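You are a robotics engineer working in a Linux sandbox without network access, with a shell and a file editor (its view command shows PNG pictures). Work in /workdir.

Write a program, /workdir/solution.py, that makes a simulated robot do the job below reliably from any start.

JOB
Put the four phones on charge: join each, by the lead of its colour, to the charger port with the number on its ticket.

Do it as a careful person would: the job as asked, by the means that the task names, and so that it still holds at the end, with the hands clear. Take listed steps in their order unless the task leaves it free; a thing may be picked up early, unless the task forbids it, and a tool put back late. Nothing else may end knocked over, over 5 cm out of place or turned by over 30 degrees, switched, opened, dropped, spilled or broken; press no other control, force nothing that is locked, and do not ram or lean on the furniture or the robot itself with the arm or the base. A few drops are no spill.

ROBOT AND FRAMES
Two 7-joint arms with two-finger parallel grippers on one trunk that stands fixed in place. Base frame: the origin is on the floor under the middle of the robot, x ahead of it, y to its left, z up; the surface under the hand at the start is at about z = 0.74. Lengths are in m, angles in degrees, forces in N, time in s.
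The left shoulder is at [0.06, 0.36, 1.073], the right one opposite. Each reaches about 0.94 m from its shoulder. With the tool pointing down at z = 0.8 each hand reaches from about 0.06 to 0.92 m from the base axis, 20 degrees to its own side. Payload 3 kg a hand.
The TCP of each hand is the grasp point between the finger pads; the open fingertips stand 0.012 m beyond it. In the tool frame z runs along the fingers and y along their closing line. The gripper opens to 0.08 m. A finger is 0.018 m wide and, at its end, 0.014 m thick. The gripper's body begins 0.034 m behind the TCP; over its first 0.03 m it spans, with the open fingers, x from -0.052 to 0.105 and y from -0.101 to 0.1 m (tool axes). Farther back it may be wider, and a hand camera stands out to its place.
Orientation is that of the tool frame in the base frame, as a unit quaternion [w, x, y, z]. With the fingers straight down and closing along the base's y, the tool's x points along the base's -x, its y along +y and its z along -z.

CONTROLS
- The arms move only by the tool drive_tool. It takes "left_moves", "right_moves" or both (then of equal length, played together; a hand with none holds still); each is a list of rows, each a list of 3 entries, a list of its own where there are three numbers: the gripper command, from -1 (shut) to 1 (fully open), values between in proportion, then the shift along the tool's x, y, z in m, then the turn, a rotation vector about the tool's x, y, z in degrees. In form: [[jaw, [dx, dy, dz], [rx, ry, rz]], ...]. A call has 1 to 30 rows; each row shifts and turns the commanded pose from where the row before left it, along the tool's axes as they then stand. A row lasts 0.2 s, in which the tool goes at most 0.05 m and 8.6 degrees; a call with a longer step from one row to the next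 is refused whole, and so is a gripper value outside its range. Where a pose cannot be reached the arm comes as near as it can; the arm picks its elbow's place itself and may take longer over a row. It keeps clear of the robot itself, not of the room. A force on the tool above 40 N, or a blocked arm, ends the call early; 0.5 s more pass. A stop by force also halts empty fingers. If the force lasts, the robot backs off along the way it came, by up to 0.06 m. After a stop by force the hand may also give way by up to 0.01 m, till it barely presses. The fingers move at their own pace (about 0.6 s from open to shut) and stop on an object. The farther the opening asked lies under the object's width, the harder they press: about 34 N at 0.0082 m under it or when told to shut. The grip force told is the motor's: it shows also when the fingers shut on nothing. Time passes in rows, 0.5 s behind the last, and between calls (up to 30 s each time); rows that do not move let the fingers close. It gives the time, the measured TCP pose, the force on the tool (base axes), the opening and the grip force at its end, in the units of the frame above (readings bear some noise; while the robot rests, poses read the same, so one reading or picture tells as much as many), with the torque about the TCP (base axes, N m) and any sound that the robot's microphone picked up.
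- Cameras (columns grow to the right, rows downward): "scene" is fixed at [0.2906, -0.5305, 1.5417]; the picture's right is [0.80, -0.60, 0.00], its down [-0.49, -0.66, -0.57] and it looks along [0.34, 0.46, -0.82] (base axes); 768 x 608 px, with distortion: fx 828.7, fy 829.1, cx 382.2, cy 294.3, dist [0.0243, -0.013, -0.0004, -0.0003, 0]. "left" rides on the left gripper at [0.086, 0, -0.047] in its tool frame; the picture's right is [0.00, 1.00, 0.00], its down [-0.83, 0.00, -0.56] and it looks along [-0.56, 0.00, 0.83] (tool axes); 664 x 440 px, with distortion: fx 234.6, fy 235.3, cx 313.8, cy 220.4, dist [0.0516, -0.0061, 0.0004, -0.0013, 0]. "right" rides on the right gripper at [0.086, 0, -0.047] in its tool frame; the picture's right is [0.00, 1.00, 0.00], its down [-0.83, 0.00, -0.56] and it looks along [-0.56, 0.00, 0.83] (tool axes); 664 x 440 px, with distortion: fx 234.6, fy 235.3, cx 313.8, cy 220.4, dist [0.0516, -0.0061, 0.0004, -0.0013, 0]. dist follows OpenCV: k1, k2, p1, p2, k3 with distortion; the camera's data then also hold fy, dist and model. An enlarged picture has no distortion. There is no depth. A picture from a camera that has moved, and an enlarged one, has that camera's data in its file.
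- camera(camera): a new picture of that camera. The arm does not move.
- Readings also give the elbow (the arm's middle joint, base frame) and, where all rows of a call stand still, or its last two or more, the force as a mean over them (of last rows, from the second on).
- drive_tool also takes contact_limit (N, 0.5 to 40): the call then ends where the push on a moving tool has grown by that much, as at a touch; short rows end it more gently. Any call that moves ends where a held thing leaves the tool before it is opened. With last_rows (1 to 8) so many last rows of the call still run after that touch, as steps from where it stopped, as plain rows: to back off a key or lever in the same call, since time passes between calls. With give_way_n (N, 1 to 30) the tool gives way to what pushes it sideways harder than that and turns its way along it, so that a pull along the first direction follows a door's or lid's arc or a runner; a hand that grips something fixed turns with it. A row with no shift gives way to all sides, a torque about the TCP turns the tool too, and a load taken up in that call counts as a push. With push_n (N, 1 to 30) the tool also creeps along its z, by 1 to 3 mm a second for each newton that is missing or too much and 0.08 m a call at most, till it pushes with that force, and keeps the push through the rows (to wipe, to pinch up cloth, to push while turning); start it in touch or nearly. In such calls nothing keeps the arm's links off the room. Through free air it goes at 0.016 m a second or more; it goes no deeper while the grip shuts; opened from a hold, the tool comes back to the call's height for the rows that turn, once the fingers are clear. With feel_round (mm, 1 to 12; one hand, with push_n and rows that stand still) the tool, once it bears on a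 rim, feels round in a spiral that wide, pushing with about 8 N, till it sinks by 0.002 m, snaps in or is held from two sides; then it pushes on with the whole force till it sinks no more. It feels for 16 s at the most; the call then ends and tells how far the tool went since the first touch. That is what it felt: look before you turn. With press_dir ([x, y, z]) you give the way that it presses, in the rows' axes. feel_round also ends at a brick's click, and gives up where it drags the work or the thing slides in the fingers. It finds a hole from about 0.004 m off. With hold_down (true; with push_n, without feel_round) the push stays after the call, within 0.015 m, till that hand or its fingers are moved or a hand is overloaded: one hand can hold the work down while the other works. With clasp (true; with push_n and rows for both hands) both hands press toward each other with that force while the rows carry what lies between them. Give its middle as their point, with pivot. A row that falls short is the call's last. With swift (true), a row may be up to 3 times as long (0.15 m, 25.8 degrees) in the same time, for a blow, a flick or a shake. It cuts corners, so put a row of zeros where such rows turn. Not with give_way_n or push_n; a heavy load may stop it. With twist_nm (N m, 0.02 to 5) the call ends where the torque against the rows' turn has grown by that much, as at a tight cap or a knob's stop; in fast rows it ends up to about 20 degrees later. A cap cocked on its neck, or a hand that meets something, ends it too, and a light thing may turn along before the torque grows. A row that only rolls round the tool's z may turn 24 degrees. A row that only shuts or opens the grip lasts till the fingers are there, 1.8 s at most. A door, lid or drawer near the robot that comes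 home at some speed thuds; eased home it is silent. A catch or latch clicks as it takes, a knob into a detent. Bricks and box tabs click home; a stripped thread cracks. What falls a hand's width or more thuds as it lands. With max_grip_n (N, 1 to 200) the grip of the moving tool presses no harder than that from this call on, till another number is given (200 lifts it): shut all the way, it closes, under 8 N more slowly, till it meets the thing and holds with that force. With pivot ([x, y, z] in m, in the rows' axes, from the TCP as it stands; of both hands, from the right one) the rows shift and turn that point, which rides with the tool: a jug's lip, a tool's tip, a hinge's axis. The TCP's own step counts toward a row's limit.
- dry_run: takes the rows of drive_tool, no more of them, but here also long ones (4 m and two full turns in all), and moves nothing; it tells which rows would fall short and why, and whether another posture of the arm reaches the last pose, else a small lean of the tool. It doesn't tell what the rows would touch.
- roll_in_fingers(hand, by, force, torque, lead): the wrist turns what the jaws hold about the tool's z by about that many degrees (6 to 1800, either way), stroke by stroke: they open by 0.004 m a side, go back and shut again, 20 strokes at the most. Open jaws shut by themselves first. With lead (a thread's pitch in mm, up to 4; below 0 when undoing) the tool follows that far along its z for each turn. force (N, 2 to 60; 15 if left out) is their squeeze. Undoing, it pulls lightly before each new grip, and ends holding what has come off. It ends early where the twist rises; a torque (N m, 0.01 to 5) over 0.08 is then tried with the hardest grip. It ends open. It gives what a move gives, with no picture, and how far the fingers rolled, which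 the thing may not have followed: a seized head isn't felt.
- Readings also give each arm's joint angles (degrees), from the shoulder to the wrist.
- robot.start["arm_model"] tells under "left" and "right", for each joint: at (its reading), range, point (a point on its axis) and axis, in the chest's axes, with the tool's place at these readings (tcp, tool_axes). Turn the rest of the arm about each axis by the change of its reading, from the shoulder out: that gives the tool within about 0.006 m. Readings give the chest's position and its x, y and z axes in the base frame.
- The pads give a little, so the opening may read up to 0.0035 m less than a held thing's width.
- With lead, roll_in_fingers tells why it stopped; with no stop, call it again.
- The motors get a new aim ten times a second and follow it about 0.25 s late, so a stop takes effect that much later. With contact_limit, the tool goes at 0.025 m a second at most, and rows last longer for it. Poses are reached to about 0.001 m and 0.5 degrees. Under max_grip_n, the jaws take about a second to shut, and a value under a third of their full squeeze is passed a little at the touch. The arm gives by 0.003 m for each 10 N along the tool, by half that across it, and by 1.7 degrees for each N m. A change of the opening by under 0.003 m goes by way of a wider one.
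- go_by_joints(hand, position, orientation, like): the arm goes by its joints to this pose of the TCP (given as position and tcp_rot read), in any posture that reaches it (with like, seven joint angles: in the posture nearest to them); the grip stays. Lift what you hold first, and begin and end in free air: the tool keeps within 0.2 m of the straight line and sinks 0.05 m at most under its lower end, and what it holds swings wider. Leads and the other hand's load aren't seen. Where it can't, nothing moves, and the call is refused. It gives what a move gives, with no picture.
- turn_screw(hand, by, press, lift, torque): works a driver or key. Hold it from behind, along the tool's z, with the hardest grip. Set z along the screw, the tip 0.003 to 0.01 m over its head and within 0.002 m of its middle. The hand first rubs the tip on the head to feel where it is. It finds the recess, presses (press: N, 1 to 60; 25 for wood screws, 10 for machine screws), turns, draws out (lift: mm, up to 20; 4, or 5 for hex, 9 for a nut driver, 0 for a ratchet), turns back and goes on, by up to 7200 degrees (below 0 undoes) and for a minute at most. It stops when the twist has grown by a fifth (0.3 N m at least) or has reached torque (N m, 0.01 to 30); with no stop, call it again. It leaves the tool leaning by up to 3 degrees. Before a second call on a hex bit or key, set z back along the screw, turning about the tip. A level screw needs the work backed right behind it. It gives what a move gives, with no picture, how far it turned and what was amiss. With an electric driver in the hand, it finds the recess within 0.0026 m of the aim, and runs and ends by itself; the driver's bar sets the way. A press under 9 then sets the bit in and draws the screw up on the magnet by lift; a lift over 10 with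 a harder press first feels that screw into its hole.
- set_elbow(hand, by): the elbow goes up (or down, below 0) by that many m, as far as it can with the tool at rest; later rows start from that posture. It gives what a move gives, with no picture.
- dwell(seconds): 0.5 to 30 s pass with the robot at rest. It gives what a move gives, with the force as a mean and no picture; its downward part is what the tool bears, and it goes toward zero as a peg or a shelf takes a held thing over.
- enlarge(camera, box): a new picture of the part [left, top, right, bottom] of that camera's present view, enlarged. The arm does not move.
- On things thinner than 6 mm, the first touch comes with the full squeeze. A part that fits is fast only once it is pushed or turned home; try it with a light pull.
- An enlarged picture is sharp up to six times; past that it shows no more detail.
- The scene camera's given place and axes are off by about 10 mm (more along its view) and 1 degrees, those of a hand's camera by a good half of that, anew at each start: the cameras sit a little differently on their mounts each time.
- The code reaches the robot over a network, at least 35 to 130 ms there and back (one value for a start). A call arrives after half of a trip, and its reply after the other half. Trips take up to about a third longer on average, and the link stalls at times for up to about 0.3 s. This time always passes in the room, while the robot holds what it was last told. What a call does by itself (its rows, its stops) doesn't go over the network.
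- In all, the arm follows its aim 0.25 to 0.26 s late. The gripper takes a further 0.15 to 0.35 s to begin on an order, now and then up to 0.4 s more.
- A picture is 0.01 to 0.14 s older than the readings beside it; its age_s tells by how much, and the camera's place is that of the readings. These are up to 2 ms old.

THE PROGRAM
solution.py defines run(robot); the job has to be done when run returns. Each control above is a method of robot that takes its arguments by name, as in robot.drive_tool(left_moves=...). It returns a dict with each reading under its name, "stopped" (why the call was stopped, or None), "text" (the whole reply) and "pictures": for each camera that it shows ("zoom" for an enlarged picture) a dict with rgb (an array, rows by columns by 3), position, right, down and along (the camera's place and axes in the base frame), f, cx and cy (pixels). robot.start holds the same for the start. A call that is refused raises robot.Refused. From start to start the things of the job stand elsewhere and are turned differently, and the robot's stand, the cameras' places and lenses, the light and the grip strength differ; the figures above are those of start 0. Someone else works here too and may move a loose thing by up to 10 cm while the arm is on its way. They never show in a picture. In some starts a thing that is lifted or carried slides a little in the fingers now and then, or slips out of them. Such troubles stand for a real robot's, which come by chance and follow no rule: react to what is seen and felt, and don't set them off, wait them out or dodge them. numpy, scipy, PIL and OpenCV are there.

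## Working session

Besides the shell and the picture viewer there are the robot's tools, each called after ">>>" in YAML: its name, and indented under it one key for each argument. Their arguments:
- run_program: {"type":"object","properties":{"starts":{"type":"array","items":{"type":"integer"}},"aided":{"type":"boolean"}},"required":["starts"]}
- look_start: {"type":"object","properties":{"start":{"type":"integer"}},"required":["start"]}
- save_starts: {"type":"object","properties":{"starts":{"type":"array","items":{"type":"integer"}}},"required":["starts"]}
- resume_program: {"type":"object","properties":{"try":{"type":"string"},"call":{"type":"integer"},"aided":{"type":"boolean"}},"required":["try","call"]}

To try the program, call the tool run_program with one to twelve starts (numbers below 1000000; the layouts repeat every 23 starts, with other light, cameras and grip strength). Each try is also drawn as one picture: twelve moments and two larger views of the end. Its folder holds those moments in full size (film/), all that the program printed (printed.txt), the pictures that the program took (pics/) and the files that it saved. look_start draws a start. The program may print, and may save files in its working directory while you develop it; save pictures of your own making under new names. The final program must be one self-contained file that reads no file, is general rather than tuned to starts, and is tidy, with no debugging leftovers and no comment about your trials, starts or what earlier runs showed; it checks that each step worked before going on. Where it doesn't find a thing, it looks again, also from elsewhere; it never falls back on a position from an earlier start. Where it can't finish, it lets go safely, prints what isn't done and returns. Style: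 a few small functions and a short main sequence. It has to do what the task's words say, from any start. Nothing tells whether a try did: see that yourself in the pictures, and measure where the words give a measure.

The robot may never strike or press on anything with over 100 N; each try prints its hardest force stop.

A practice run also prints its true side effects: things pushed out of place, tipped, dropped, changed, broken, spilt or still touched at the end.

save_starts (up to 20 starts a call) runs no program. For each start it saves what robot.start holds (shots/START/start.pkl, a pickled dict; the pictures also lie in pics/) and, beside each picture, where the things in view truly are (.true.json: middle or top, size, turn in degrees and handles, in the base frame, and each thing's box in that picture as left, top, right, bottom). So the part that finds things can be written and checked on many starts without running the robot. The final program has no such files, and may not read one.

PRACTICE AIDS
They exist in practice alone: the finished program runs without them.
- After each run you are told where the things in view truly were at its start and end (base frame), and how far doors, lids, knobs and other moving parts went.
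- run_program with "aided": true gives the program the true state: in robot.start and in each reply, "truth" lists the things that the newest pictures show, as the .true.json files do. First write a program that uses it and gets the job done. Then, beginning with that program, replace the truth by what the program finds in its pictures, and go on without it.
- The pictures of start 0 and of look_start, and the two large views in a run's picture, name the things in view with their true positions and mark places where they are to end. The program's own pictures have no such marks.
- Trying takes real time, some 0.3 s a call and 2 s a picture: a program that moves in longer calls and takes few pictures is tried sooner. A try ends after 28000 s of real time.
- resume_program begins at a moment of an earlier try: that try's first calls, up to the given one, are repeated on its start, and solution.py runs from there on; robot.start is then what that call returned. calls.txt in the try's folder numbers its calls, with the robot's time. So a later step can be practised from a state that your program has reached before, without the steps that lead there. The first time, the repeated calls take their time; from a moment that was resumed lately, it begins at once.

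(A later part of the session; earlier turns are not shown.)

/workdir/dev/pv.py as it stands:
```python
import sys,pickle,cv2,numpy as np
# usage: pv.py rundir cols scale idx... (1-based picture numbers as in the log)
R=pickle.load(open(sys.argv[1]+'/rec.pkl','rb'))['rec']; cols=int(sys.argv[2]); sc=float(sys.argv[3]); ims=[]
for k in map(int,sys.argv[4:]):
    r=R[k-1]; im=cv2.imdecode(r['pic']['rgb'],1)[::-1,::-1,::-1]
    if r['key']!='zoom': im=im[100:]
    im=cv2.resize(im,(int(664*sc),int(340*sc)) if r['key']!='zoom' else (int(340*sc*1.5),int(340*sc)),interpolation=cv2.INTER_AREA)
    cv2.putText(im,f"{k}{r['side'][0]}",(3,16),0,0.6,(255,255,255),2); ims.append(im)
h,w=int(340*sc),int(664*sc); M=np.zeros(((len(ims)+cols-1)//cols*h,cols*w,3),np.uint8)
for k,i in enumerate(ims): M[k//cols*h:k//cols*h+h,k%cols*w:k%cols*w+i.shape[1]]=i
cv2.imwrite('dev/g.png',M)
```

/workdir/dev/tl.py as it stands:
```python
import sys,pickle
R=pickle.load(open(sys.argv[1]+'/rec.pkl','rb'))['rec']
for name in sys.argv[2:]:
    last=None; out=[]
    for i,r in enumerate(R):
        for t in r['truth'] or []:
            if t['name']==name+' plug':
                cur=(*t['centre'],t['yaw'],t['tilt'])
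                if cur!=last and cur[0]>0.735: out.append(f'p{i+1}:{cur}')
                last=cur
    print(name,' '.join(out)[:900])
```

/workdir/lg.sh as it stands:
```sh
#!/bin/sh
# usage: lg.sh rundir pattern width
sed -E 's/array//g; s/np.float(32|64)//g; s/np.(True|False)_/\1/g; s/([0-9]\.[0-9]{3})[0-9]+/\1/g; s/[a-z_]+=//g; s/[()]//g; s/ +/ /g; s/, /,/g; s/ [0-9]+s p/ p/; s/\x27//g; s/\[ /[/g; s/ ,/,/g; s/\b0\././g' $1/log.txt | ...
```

>>> run_program:
  starts: [0,1,2,7]
  aided: true

```text
start 0: the program ran to its end; ended at 1001 s after 703 calls; force stops 3, the hardest at 40 N; side effects: none; picture: runs/014_start0/film.png
truly, at the start (base frame, m): red charging lead middle [0.616, 0.138, 0.742]; wide red plug middle [0.699, 0.113, 0.744], turned -126.0 degrees; narrow red plug middle [0.665, 0.067, 0.744], turned -126.0 degrees; yellow charging lead middle [0.597, -0.253, 0.743]; wide yellow plug middle [0.691, -0.257, 0.745], turned -111.0 degrees; narrow yellow plug middle [0.656, -0.311, 0.744], turned -113.0 degrees; blue charging lead middle [0.56, 0.287, 0.741]; wide blue plug middle [0.647, 0.289, 0.744], turned -107.0 degrees; narrow blue plug middle [0.63, 0.236, 0.744], turned -107.0 degrees; green charging lead middle [0.594, -0.161, 0.743]; wide green plug middle [0.632, -0.088, 0.744], turned -53.0 degrees; narrow green plug middle [0.688, -0.13, 0.744], turned -56.0 degrees
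truly, at the end (base frame, m): red charging lead middle [0.687, 0.116, 0.77]; wide red plug middle [0.747, -0.022, 0.786], turned -90.0 degrees; narrow red plug middle [0.747, 0.206, 0.786], turned -90.0 degrees; yellow charging lead middle [0.687, -0.031, 0.762]; wide yellow plug middle [0.747, -0.058, 0.786], turned 90.0 degrees; narrow yellow plug middle [0.747, 0.103, 0.786], turned -90.0 degrees; blue charging lead middle [0.662, -0.081, 0.757]; wide blue plug middle [0.747, 0.013, 0.786], turned -90.0 degrees; narrow blue plug middle [0.747, -0.183, 0.786], turned -90.0 degrees; green charging lead middle [0.662, -0.166, 0.757]; wide green plug middle [0.747, -0.094, 0.786], turned -90.0 degrees; narrow green plug middle [0.747, -0.287, 0.786], turned -90.0 degrees

start 1: the program ran to its end; ended at 459 s after 320 calls; force stops 1, the hardest at 40 N; side effects: none; picture: runs/014_start1/film.png
truly, at the start (base frame, m): red charging lead middle [0.616, -0.012, 0.743]; wide red plug middle [0.697, 0.021, 0.744], turned -87.0 degrees; narrow red plug middle [0.699, -0.035, 0.744], turned -87.0 degrees; yellow charging lead middle [0.561, -0.364, 0.741]; wide yellow plug middle [0.648, -0.359, 0.744], turned -107.0 degrees; narrow yellow plug middle [0.632, -0.413, 0.744], turned -106.0 degrees; blue charging lead middle [0.589, 0.124, 0.743]; wide blue plug middle [0.667, 0.164, 0.744], turned -83.0 degrees; narrow blue plug middle [0.673, 0.108, 0.745], turned -83.0 degrees; green charging lead middle [0.574, -0.212, 0.743]; wide green plug middle [0.665, -0.179, 0.744], turned -86.0 degrees; narrow green plug middle [0.653, -0.249, 0.744], turned -95.0 degrees
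truly, at the end (base frame, m): red charging lead middle [0.7, 0.014, 0.772]; wide red plug middle [0.747, -0.072, 0.786], turned -90.0 degrees; narrow red plug middle [0.747, 0.157, 0.786], turned -90.0 degrees; yellow charging lead middle [0.691, -0.059, 0.788]; wide yellow plug middle [0.747, -0.108, 0.786], turned -89.0 degrees; narrow yellow plug middle [0.747, 0.053, 0.786], turned -90.0 degrees; blue charging lead middle [0.692, -0.103, 0.765]; wide blue plug middle [0.747, -0.036, 0.786], turned -90.0 degrees; narrow blue plug middle [0.747, -0.233, 0.786], turned -90.0 degrees; green charging lead middle [0.674, -0.196, 0.789]; wide green plug middle [0.747, -0.144, 0.786], turned -90.0 degrees; narrow green plug middle [0.745, -0.331, 0.787], turned -110.0 degrees

start 2: the program ran to its end; ended at 483 s after 342 calls; force stops 1, the hardest at 40 N; side effects: none; picture: runs/014_start2/film.png
truly, at the start (base frame, m): red charging lead middle [0.614, 0.051, 0.742]; wide red plug middle [0.7, 0.064, 0.744], turned -100.0 degrees; narrow red plug middle [0.69, 0.009, 0.744], turned -100.0 degrees; yellow charging lead middle [0.716, -0.379, 0.742]; wide yellow plug middle [0.803, -0.385, 0.744], turned -113.0 degrees; narrow yellow plug middle [0.781, -0.436, 0.744], turned -113.0 degrees; blue charging lead middle [0.644, 0.256, 0.742]; wide blue plug middle [0.719, 0.3, 0.744], turned -78.0 degrees; narrow blue plug middle [0.73, 0.245, 0.744], turned -78.0 degrees; green charging lead middle [0.614, -0.126, 0.742]; wide green plug middle [0.68, -0.07, 0.744], turned -68.0 degrees; narrow green plug middle [0.701, -0.122, 0.744], turned -68.0 degrees
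truly, at the end (base frame, m): red charging lead middle [0.706, 0.067, 0.776]; wide red plug middle [0.747, -0.022, 0.786], turned -90.0 degrees; narrow red plug middle [0.747, 0.207, 0.786], turned -90.0 degrees; yellow charging lead middle [0.7, -0.009, 0.777]; wide yellow plug middle [0.747, -0.058, 0.786], turned -90.0 degrees; narrow yellow plug middle [0.747, 0.103, 0.786], turned -90.0 degrees; blue charging lead middle [0.662, -0.08, 0.757]; wide blue plug middle [0.747, 0.014, 0.786], turned -90.0 degrees; narrow blue plug middle [0.747, -0.183, 0.786], turned -90.0 degrees; green charging lead middle [0.662, -0.194, 0.758]; wide green plug middle [0.747, -0.094, 0.786], turned -90.0 degrees; narrow green plug middle [0.747, -0.287, 0.786], turned -90.0 degrees

start 7: the program ran to its end; ended at 427 s after 305 calls; force stops 0; side effects: none; picture: runs/014_start7/film.png
truly, at the start (base frame, m): red charging lead middle [0.631, -0.026, 0.742]; wide red plug middle [0.708, 0.015, 0.744], turned -81.0 degrees; narrow red plug middle [0.717, -0.04, 0.744], turned -81.0 degrees; yellow charging lead middle [0.664, -0.255, 0.742]; wide yellow plug middle [0.744, -0.22, 0.744], turned -85.0 degrees; narrow yellow plug middle [0.748, -0.276, 0.744], turned -85.0 degrees; blue charging lead middle [0.563, 0.195, 0.741]; wide blue plug middle [0.642, 0.232, 0.744], turned -83.0 degrees; narrow blue plug middle [0.648, 0.177, 0.744], turned -83.0 degrees; green charging lead middle [0.605, -0.071, 0.743]; wide green plug middle [0.691, -0.089, 0.745], turned -120.0 degrees; narrow green plug middle [0.659, -0.137, 0.744], turned -121.0 degrees
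truly, at the end (base frame, m): red charging lead middle [0.707, 0.067, 0.774]; wide red plug middle [0.747, -0.022, 0.786], turned -90.0 degrees; narrow red plug middle [0.747, 0.206, 0.786], turned -90.0 degrees; yellow charging lead middle [0.697, -0.005, 0.785]; wide yellow plug middle [0.747, -0.058, 0.786], turned -90.0 degrees; narrow yellow plug middle [0.747, 0.102, 0.787], turned -90.0 degrees; blue charging lead middle [0.661, -0.085, 0.756]; wide blue plug middle [0.747, 0.013, 0.785], turned -90.0 degrees; narrow blue plug middle [0.747, -0.183, 0.786], turned -90.0 degrees; green charging lead middle [0.664, -0.191, 0.756]; wide green plug middle [0.747, -0.094, 0.786], turned -90.0 degrees; narrow green plug middle [0.747, -0.287, 0.786], turned -90.0 degrees
```

```bash
cd /workdir; ./lg.sh runs/014_start1 "survey|TROUBLE|TEXT|STOP|push.*False|END|grasp|lay|pressed|haul" 170 | head -50
```

```text
[64 p20] == survey red 0 [wide,[-63.,111.],3,.15,narrow,[-60.,55.],3,.15]
[68 p21] grasp left narrow 0 [3. 10. .] z 14.18 ahead 3 draw [-. -.] True
[90 p24] == survey red 0 [wide,[-63.,111.],-2,.25]
[94 p25] grasp right wide 11 [. 10. .] z 17.98 ahead 3 draw [-. -.] True
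[107 p26] push [-14.588 .186 .470] [-8.588 1.086 -.129] False [-3. .6 .6]
[125 p29] == survey green 0 [wide,[-94.,-89.],6,.17,narrow,[-106.,-159.],-6,.19]
[129 p30] grasp right narrow 0 [-4. 10. .] z 14.18 ahead 3 draw [-. .] True
[133 p30] STOPPED stopped in row 1 right hand: the force on the tool passed its limit at 40 N the readings are from after the stop; the commanded pose is now the measured
[133 p30] TROUBLE the right arm did not get where it was sent stopped in row 1 right hand: the force on the tool passed its limit at 40 N the readings are from after the 
[142 p32] == survey green 1 [wide,[-95.,-89.],6,.17,narrow,[-106.,-159.],-8,.2]
[146 p33] grasp right narrow 0 [-6. 10. .] z 14.18 ahead 3 draw [-. .] True
[167 p36] == survey green 0 [wide,[-93.,-97.],46,.17]
[171 p37] grasp right wide 0 [45. 10. .] z 14.18 ahead 3 draw [-. -.] True
[195 p40] == survey blue 0 [wide,[-90.,247.],52,.16,narrow,[-95.,155.],57,.17]
[199 p41] grasp right narrow 0 [57. 10. .] z 14.18 ahead 3 draw [-. -.] True
[222 p44] == survey blue 0 [wide,[-85.,203.],108,.17]
[229 p46] grasp left wide 38 [41. 10. .] z 13.68 ahead 64 draw [-15. -87.] False
[237 p46] lay [-80. 100.]
[248 p48] == survey blue 1 [wide,[-82.,134.],80,.15]
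[252 p49] grasp right wide 14 [75. 3. -7.] z 16.27 ahead 3 draw [-. -.] True
[272 p52] == survey yellow 0 [wide,[-112.,-270.],-18,.23,narrow,[-127.,-324.],-18,.18]
[276 p53] grasp right wide 12 [-18. 10. .] z 17.98 ahead 3 draw [-. .] True
[297 p56] == survey yellow 0 [narrow,[-129.,-276.],-96,.25]
[301 p57] grasp right narrow 2 [-96. 3. .] z 13.25 ahead 3 draw [. .] True
[320 p58] END 8 set
```

```bash
cd /workdir && ./lg.sh runs/014_start0 "survey|TROUBLE|TEXT|STOP|push.*False|END|grasp|lay|pressed|haul" 150 | head -90
```

```text
[64 p20] == survey red 0 [wide,[-61.,153.],-38,.13,narrow,[-94.,107.],-34,.15]
[68 p21] grasp left wide 6 [-23. 10. .] z 14.18 ahead 3 draw [-. .] True
[89 p24] == survey red 0 [narrow,[-95.,105.],-27,.14]
[93 p25] grasp left narrow 11 [-26. 10. .] z 17.98 ahead 3 draw [-. .] True
[115 p28] == survey green 0 [wide,[-127.,-48.],38,.13,narrow,[-69.,-88.],34,.17]
[119 p29] grasp right narrow 0 [33. 10. .] z 14.18 ahead 3 draw [-. -.] True
[142 p32] == survey green 0 [wide,[-126.,-50.],54,.16]
[146 p33] grasp right wide 0 [52. 10. .] z 14.18 ahead 3 draw [-. -.] True
[168 p36] == survey yellow 0 [wide,[-80.,-245.],-2,.14,narrow,[-103.,-273.],-9,.16]
[172 p37] grasp right wide 12 [-3. 10. .] z 17.98 ahead 3 draw [-. .] True
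[176 p37] TROUBLE the fingers came down on something
[185 p39] == survey yellow 1 [wide,[-80.,-246.],-4,.14,narrow,[-104.,-273.],-9,.16]
[189 p40] grasp right wide 12 [-5. 10. .] z 17.98 ahead 3 draw [-. .] True
[193 p40] TROUBLE the fingers came down on something
[202 p42] == survey yellow 2 [wide,[-79.,-246.],-6,.16,narrow,[-105.,-273.],-9,.19]
[206 p43] grasp right wide 12 [-6. 10. .] z 17.98 ahead 3 draw [-. .] True
[211 p43] TROUBLE the fingers came down on something
[220 p45] == survey yellow 3 [wide,[-80.,-245.],-6,.13,narrow,[-105.,-273.],-10,.15]
[227 p47] grasp right wide 12 [-8. 10. .] z 17.98 ahead 3 draw [-. .] True
[231 p47] TROUBLE the fingers came down on something
[241 p49] == survey yellow 4 [wide,[-79.,-246.],-9,.17,narrow,[-104.,-273.],-8,.17]
[248 p51] grasp right narrow 19 [3. 17. .] z 18.71 ahead 3 draw [-. .] True
[270 p54] == survey yellow 0 [wide,[-84.,-232.],-45,.3]
[277 p56] TROUBLE the fingers cant get at the plug or its lead
[285 p58] == survey yellow 1 [wide,[-83.,-231.],-44,.3]
[292 p60] TROUBLE the fingers cant get at the plug or its lead
[300 p62] == survey yellow 2 [wide,[-83.,-232.],-48,.38]
[307 p64] TROUBLE the fingers cant get at the plug or its lead
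[315 p66] == survey yellow 3 [wide,[-85.,-232.],-45,.2]
[322 p68] TROUBLE the fingers cant get at the plug or its lead
[330 p70] == survey yellow 4 [wide,[-83.,-233.],-48,.4]
[337 p72] TROUBLE the fingers cant get at the plug or its lead
[345 p74] == survey yellow 5 [wide,[-84.,-232.],-50,.35]
[352 p76] grasp right wide 62 [82. 10. .] z 13.68 ahead 52 draw [-29. 68.] False
[359 p76] TEXT [heard: pop]
[360 p76] lay [-150. -110.]
[373 p76] pressed green,narrow False 0 [.056 1.560 .086]
[384 p76] pressed green,wide True .015 [-.088 .027 .594]
[393 p76] pressed red,wide True .015 [.130 -.05 .327]
[403 p76] pressed yellow,narrow True .011 [.556 .173 -.741]
[413 p76] pressed red,narrow True .011 [-.636 -.349 1.313]
[421 p78] == survey green 0 [narrow,[-116.,-121.],-58,.34]
[425 p79] grasp right narrow 31 [-40. 10. .] z 14.18 ahead 3 draw [-. .] False
[432 p79] lay [-120. -170.]
[443 p81] == survey green 1 [narrow,[52.,-190.],2,.22]
[453 p84] grasp right narrow 39 [15. 20. .] z 14.65 ahead 76 draw [-93. -40.] False
[459 p84] STOPPED stopped in row 1 right hand: the force on the tool passed its limit at 40 N the readings are from after the stop; the commanded pose
[459 p84] TROUBLE the fingers shut on something other than expected
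[468 p86] == survey green 2 [narrow,[25.,-183.],16,.31]
[478 p89] TROUBLE the fingers cant get at the plug or its lead
[486 p91] == survey green 3 [narrow,[23.,-203.],12,.21]
[496 p94] grasp right narrow 33 [14. 20. .] z 14.65 ahead 36 draw [-54. -17.] False
[503 p94] STOPPED stopped in row 1 right hand: the force on the tool passed its limit at 40 N the readings are from after the stop; the commanded pose
[503 p94] TROUBLE the fingers shut on something other than expected
[512 p96] == survey green 4 []
[512 p96] haul right Grasp42.7,[.714,-.246,.753 ],-1.555,10,0,.015,.001,.005,-1.555,.098,[-.118,.000,. ],None
[518 p96] STOPPED stopped in row 1 right hand: the force on the tool passed its limit at 40 N the readings are from after the stop; the commanded pose
[518 p96] TROUBLE the right arm did not get where it was sent stopped in row 1 right hand: the force on the tool passed its limit at 40 N the readings
[527 p98] == survey green 5 [narrow,[21.,-176.],-154,.23]
[540 p102] TROUBLE the fingers cant get at the plug or its lead
[548 p104] == survey green 6 [narrow,[39.,-197.],2,.15]
[558 p107] grasp right narrow 41 [-3. 10. .] z 13.68 ahead 88 draw [-110. -18.] False
[573 p109] == survey green 7 [narrow,[-101.,-224.],8,.2]
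[580 p111] grasp right narrow 2 [9. 10. .] z 14.18 ahead 6 draw [-. -.] True
[604 p114] == survey yellow 6 [wide,[-191.,-191.],-176,.16]
[611 p116] grasp right wide 2 [184. 10. .] z 14.18 ahead 0 draw [. .] True
[633 p119] == survey blue 0 [wide,[-113.,330.],-16,.14,narrow,[-129.,276.],-15,.17]
[637 p120] grasp left narrow 25 [-18. 10. .] z 14.18 ahead 3 draw [-. .] False
[643 p120] lay [-140. 10.]
[654 p122] == survey blue 1 [wide,[-119.,290.],87,.14,narrow,[-136.,12.],-30,.13]
[658 p123] grasp left wide 2 [88. 3. .] z 13.25 ahead 3 draw [-. -.] True
[680 p126] == survey blue 0 [narrow,[-138.,14.],-39,.14]
[684 p127] grasp right narrow 0 [-34. 10. .] z 14.18 ahead 3 draw [-. .] True
[703 p128] END 8 set
```

```bash
cd /workdir && ./lg.sh runs/014_start1 "." 330 | awk -F'[[ ]' '$2>=129 && $2<=134'; sed -n 129,136p runs/014_start1/calls.txt; python dev/tl.py runs/014_start1 "narrow green" | tail -12;  ./lg.sh runs/014_start0 "down|gripped|STOP" 260 | awk -F'[[ ]' '($2>=170 && $2<=232) || ($2>450 && $2<520)'; ./lg.sh runs/014_start2 "survey|TROUBLE|TEXT|STOP|push.*False|END|grasp|lay|pressed|haul" 150 | tail -n +9
```

```text
[129 p30] close Pluggreen,narrow,[.653,-.248,.743],-4.5,.110,False [.3,.35,.11,.35] TRUE,[-.5,-.3,.83],-.5,90,[.74,.749]
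[129 p30] grasp right narrow 0 [-4. 10. .] z 14.18 ahead 3 draw [-. .] True
[133 p30] STOPPED stopped in row 1 right hand: the force on the tool passed its limit at 40 N the readings are from after the stop; the commanded pose is now the measured one
[133 p30] TROUBLE the right arm did not get where it was sent stopped in row 1 right hand: the force on the tool passed its limit at 40 N the readings are from after the stop; the commanded pose is now the measured one
129 181.2 s camera
130 184.0 s drive_tool
131 185.3 s drive_tool
132 186.1 s drive_tool
133 187.2 s drive_tool
134 188.4 s drive_tool
135 190.6 s drive_tool
136 192.1 s drive_tool
narrow green p35:(0.747, -0.337, 0.786, -90.0, 90) p54:(0.745, -0.331, 0.787, -111.0, 86) p55:(0.745, -0.331, 0.787, -110.0, 88)
[176 p37] down [.776 .533 4.191] [-.8 .2 7.6]
[176 p37] TROUBLE the fingers came down on something
[193 p40] down [.968 .301 4.191] [-1.8 .7 7.7]
[193 p40] TROUBLE the fingers came down on something
[211 p43] down [-.344 -.531 3.791] [-4.2 .3 10.1]
[211 p43] TROUBLE the fingers came down on something
[231 p47] down [.340 .536 4.091] [-2.8 -.5 8.3]
[231 p47] TROUBLE the fingers came down on something
[457 p84] down [-.373 .025 .617] [-2.3 -.1 4.1]
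[458 p84] gripped 0 [-.5 .4 2.6]
[459 p84] STOPPED stopped in row 1 right hand: the force on the tool passed its limit at 40 N the readings are from after the stop; the commanded pose is now the measured one
[501 p94] down [-.362 -.536 .617] [-.5 .4 1.2]
[502 p94] gripped 0 [-.1 -.8 3.3]
[503 p94] STOPPED stopped in row 1 right hand: the force on the tool passed its limit at 40 N the readings are from after the stop; the commanded pose is now the measured one
[135 p31] grasp right narrow 0 [22. 10. .] z 14.18 ahead 3 draw [-. -.] True
[156 p34] == survey green 0 [wide,[-77.,-39.],64,.18]
[160 p35] grasp right wide 15 [42. 17. .] z 14.91 ahead 3 draw [-. -.] True
[184 p38] == survey blue 0 [wide,[-40.,340.],12,.15,narrow,[-28.,285.],10,.16]
[191 p40] grasp left narrow 43 [51. 20. .] z 14.65 ahead 100 draw [-73. -107.] False
[207 p42] == survey blue 1 [wide,[-45.,329.],62,.13,narrow,[-113.,188.],26,.14]
[211 p43] grasp right narrow 0 [26. 10. .] z 14.18 ahead 3 draw [-. -.] True
[233 p46] == survey blue 0 [wide,[-109.,147.],93,.14]
[237 p47] grasp left wide 12 [70. 10. .] z 14.18 ahead 3 draw [. -.] True
[258 p50] == survey yellow 0 [wide,[45.,-346.],-24,.19,narrow,[23.,-398.],-24,.18]
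[262 p51] grasp right wide 18 [-12. 10. 7.] z 17.57 ahead 3 draw [-. .] True
[289 p54] == survey yellow 0 [narrow,[-51.,-291.],-74,.21]
[296 p56] grasp right narrow 37 [106. 10. -7.] z 16.94 ahead 3 draw [-. .] False
[304 p56] lay [-160. -90.]
[316 p58] == survey yellow 1 [narrow,[-157.,-90.],-3,.16]
[320 p59] grasp left narrow 0 [-2. 10. .] z 14.18 ahead 3 draw [-. .] True
[342 p60] END 8 set
```

```bash
cd /workdir && python dev/pv.py runs/014_start0 3 0.66 37 54 56 76 78 81 83 84 86
```

```text
(no output)
```

View /workdir/dev/g.png

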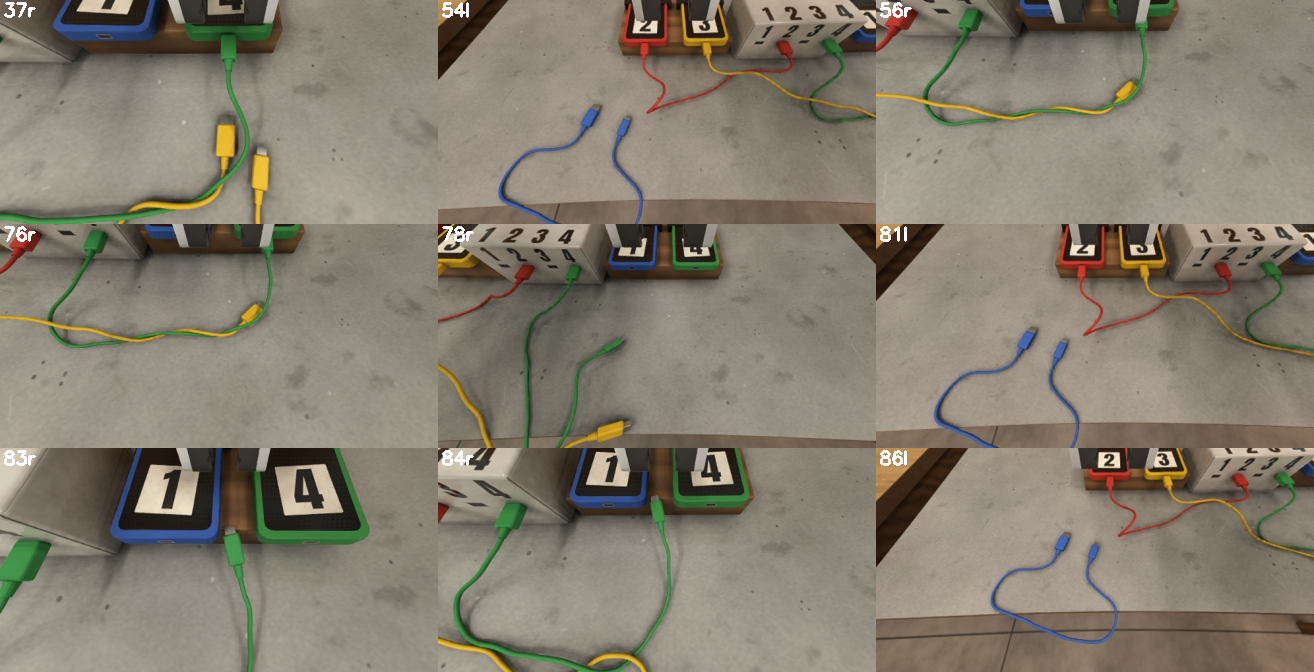

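```bash
cd /workdir && ./lg.sh runs/014_start2 "survey|TROUBLE|TEXT|STOP|grasp|down|gripped|push" 150 | head -14; ./lg.sh runs/014_start7 "survey|TROUBLE|TEXT|STOP|push.*False|END|grasp|lay|pressed|haul" 130 | tail -n +9; grep -h "^\[.*down" runs/014_*/log.txt | sed -E 's/.*down//; s/[][]//g' | awk '{print $3, $6}' | sort -n | awk '{printf "%.1f/%.0f ", $1,$2}'
```

```text
[64 p20] == survey red 0 [wide,[-59.,104.],-10,.13,narrow,[-69.,49.],-10,.13]
[68 p21] grasp left narrow 0 [-10. 10. .] z 14.18 ahead 3 draw [-. .] True
[74 p21] down [-.701 .573 -.023] [-.5 -.4 .4]
[75 p21] gripped .011 [.4 .3 .3]
[86 p22] push [-11.859 -.142 .789] [.140 -.442 -.110] True [-.1 . -1. ]
[94 p24] == survey red 0 [wide,[-60.,106.],-18,.13]
[98 p25] grasp left wide 4 [-18. 10. .] z 14.18 ahead 0 draw [-. .] True
[103 p25] down [-.118 .356 -.523] [.6 -.4 -.2]
[104 p25] gripped .015 [.4 -.1 .2]
[113 p26] push [-13.956 -.259 1.204] [.243 .240 .204] True [-1.5 -1.5 -.1]
[121 p28] == survey green 0 [wide,[-79.,-30.],20,.14,narrow,[-58.,-81.],21,.19]
[123 p28] STOPPED stopped in row 5 right hand: the force on the tool passed its limit at 40 N the readings are from after the stop; the commanded pose
[123 p28] TROUBLE the right arm did not get where it was sent stopped in row 5 right hand: the force on the tool passed its limit at 40 N the readings
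[131 p30] == survey green 1 [wide,[-79.,-29.],22,.15,narrow,[-58.,-82.],21,.19]
[167 p36] == survey yellow 0 [wide,[-14.,-180.],4,.17,narrow,[-8.,-236.],4,.16]
[171 p37] grasp right wide 12 [4. 10. -7.] z 17.19 ahead 3 draw [-. -.] True
[193 p40] == survey yellow 0 [narrow,[-20.,-206.],-57,.19]
[197 p41] grasp right narrow 31 [-32. 17. 7.] z 18.41 ahead 9 draw [-. .] True
[210 p42] push [-11.545 .107 .818] [9.454 -.292 1.818] False [.1 -.3 .2]
[221 p45] lay [-80. -70.]
[232 p47] == survey yellow 1 [narrow,[-84.,-69.],0,.17]
[236 p48] grasp left narrow 0 [-. 10. .] z 14.18 ahead 3 draw [-. -.] True
[259 p51] == survey blue 0 [wide,[-118.,272.],6,.16,narrow,[-110.,217.],8,.16]
[263 p52] grasp right narrow 0 [8. 10. .] z 14.18 ahead 3 draw [-. -.] True
[283 p55] == survey blue 0 [wide,[-138.,123.],96,.14]
[287 p56] grasp left wide 12 [70. 10. .] z 14.18 ahead 3 draw [. -.] True
[305 p57] END 8 set
-0.9/0 -0.8/-0 -0.7/-1 -0.6/0 -0.5/-0 -0.5/1 -0.4/1 -0.2/0 -0.1/2 -0.0/1 -0.0/2 -0.0/0 -0.0/1 0.0/0 0.0/0 0.0/0 0.0/0 0.0/2 0.1/0 0.1/1 0.1/0 0.1/4 0.1/0 0.2/1 0.2/1 0.2/-0 0.2/1 0.2/1 0.2/0 0.2/2 0.2/2 0.3/1 0.3/2 0.3/3 0.3/0 0.3/0 0.3/0 0.4/-0 0.4/0 0.4/-1 0.4/1 0.4/-0 0.5/1 0.6/1 0.6/4 0.7/-0 0.8/-0 0.8/1 0.9/1 1.1/0 1.1/-0 1.4/-0 3.8/10 4.1/8 4.2/8 4.2/8 
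```

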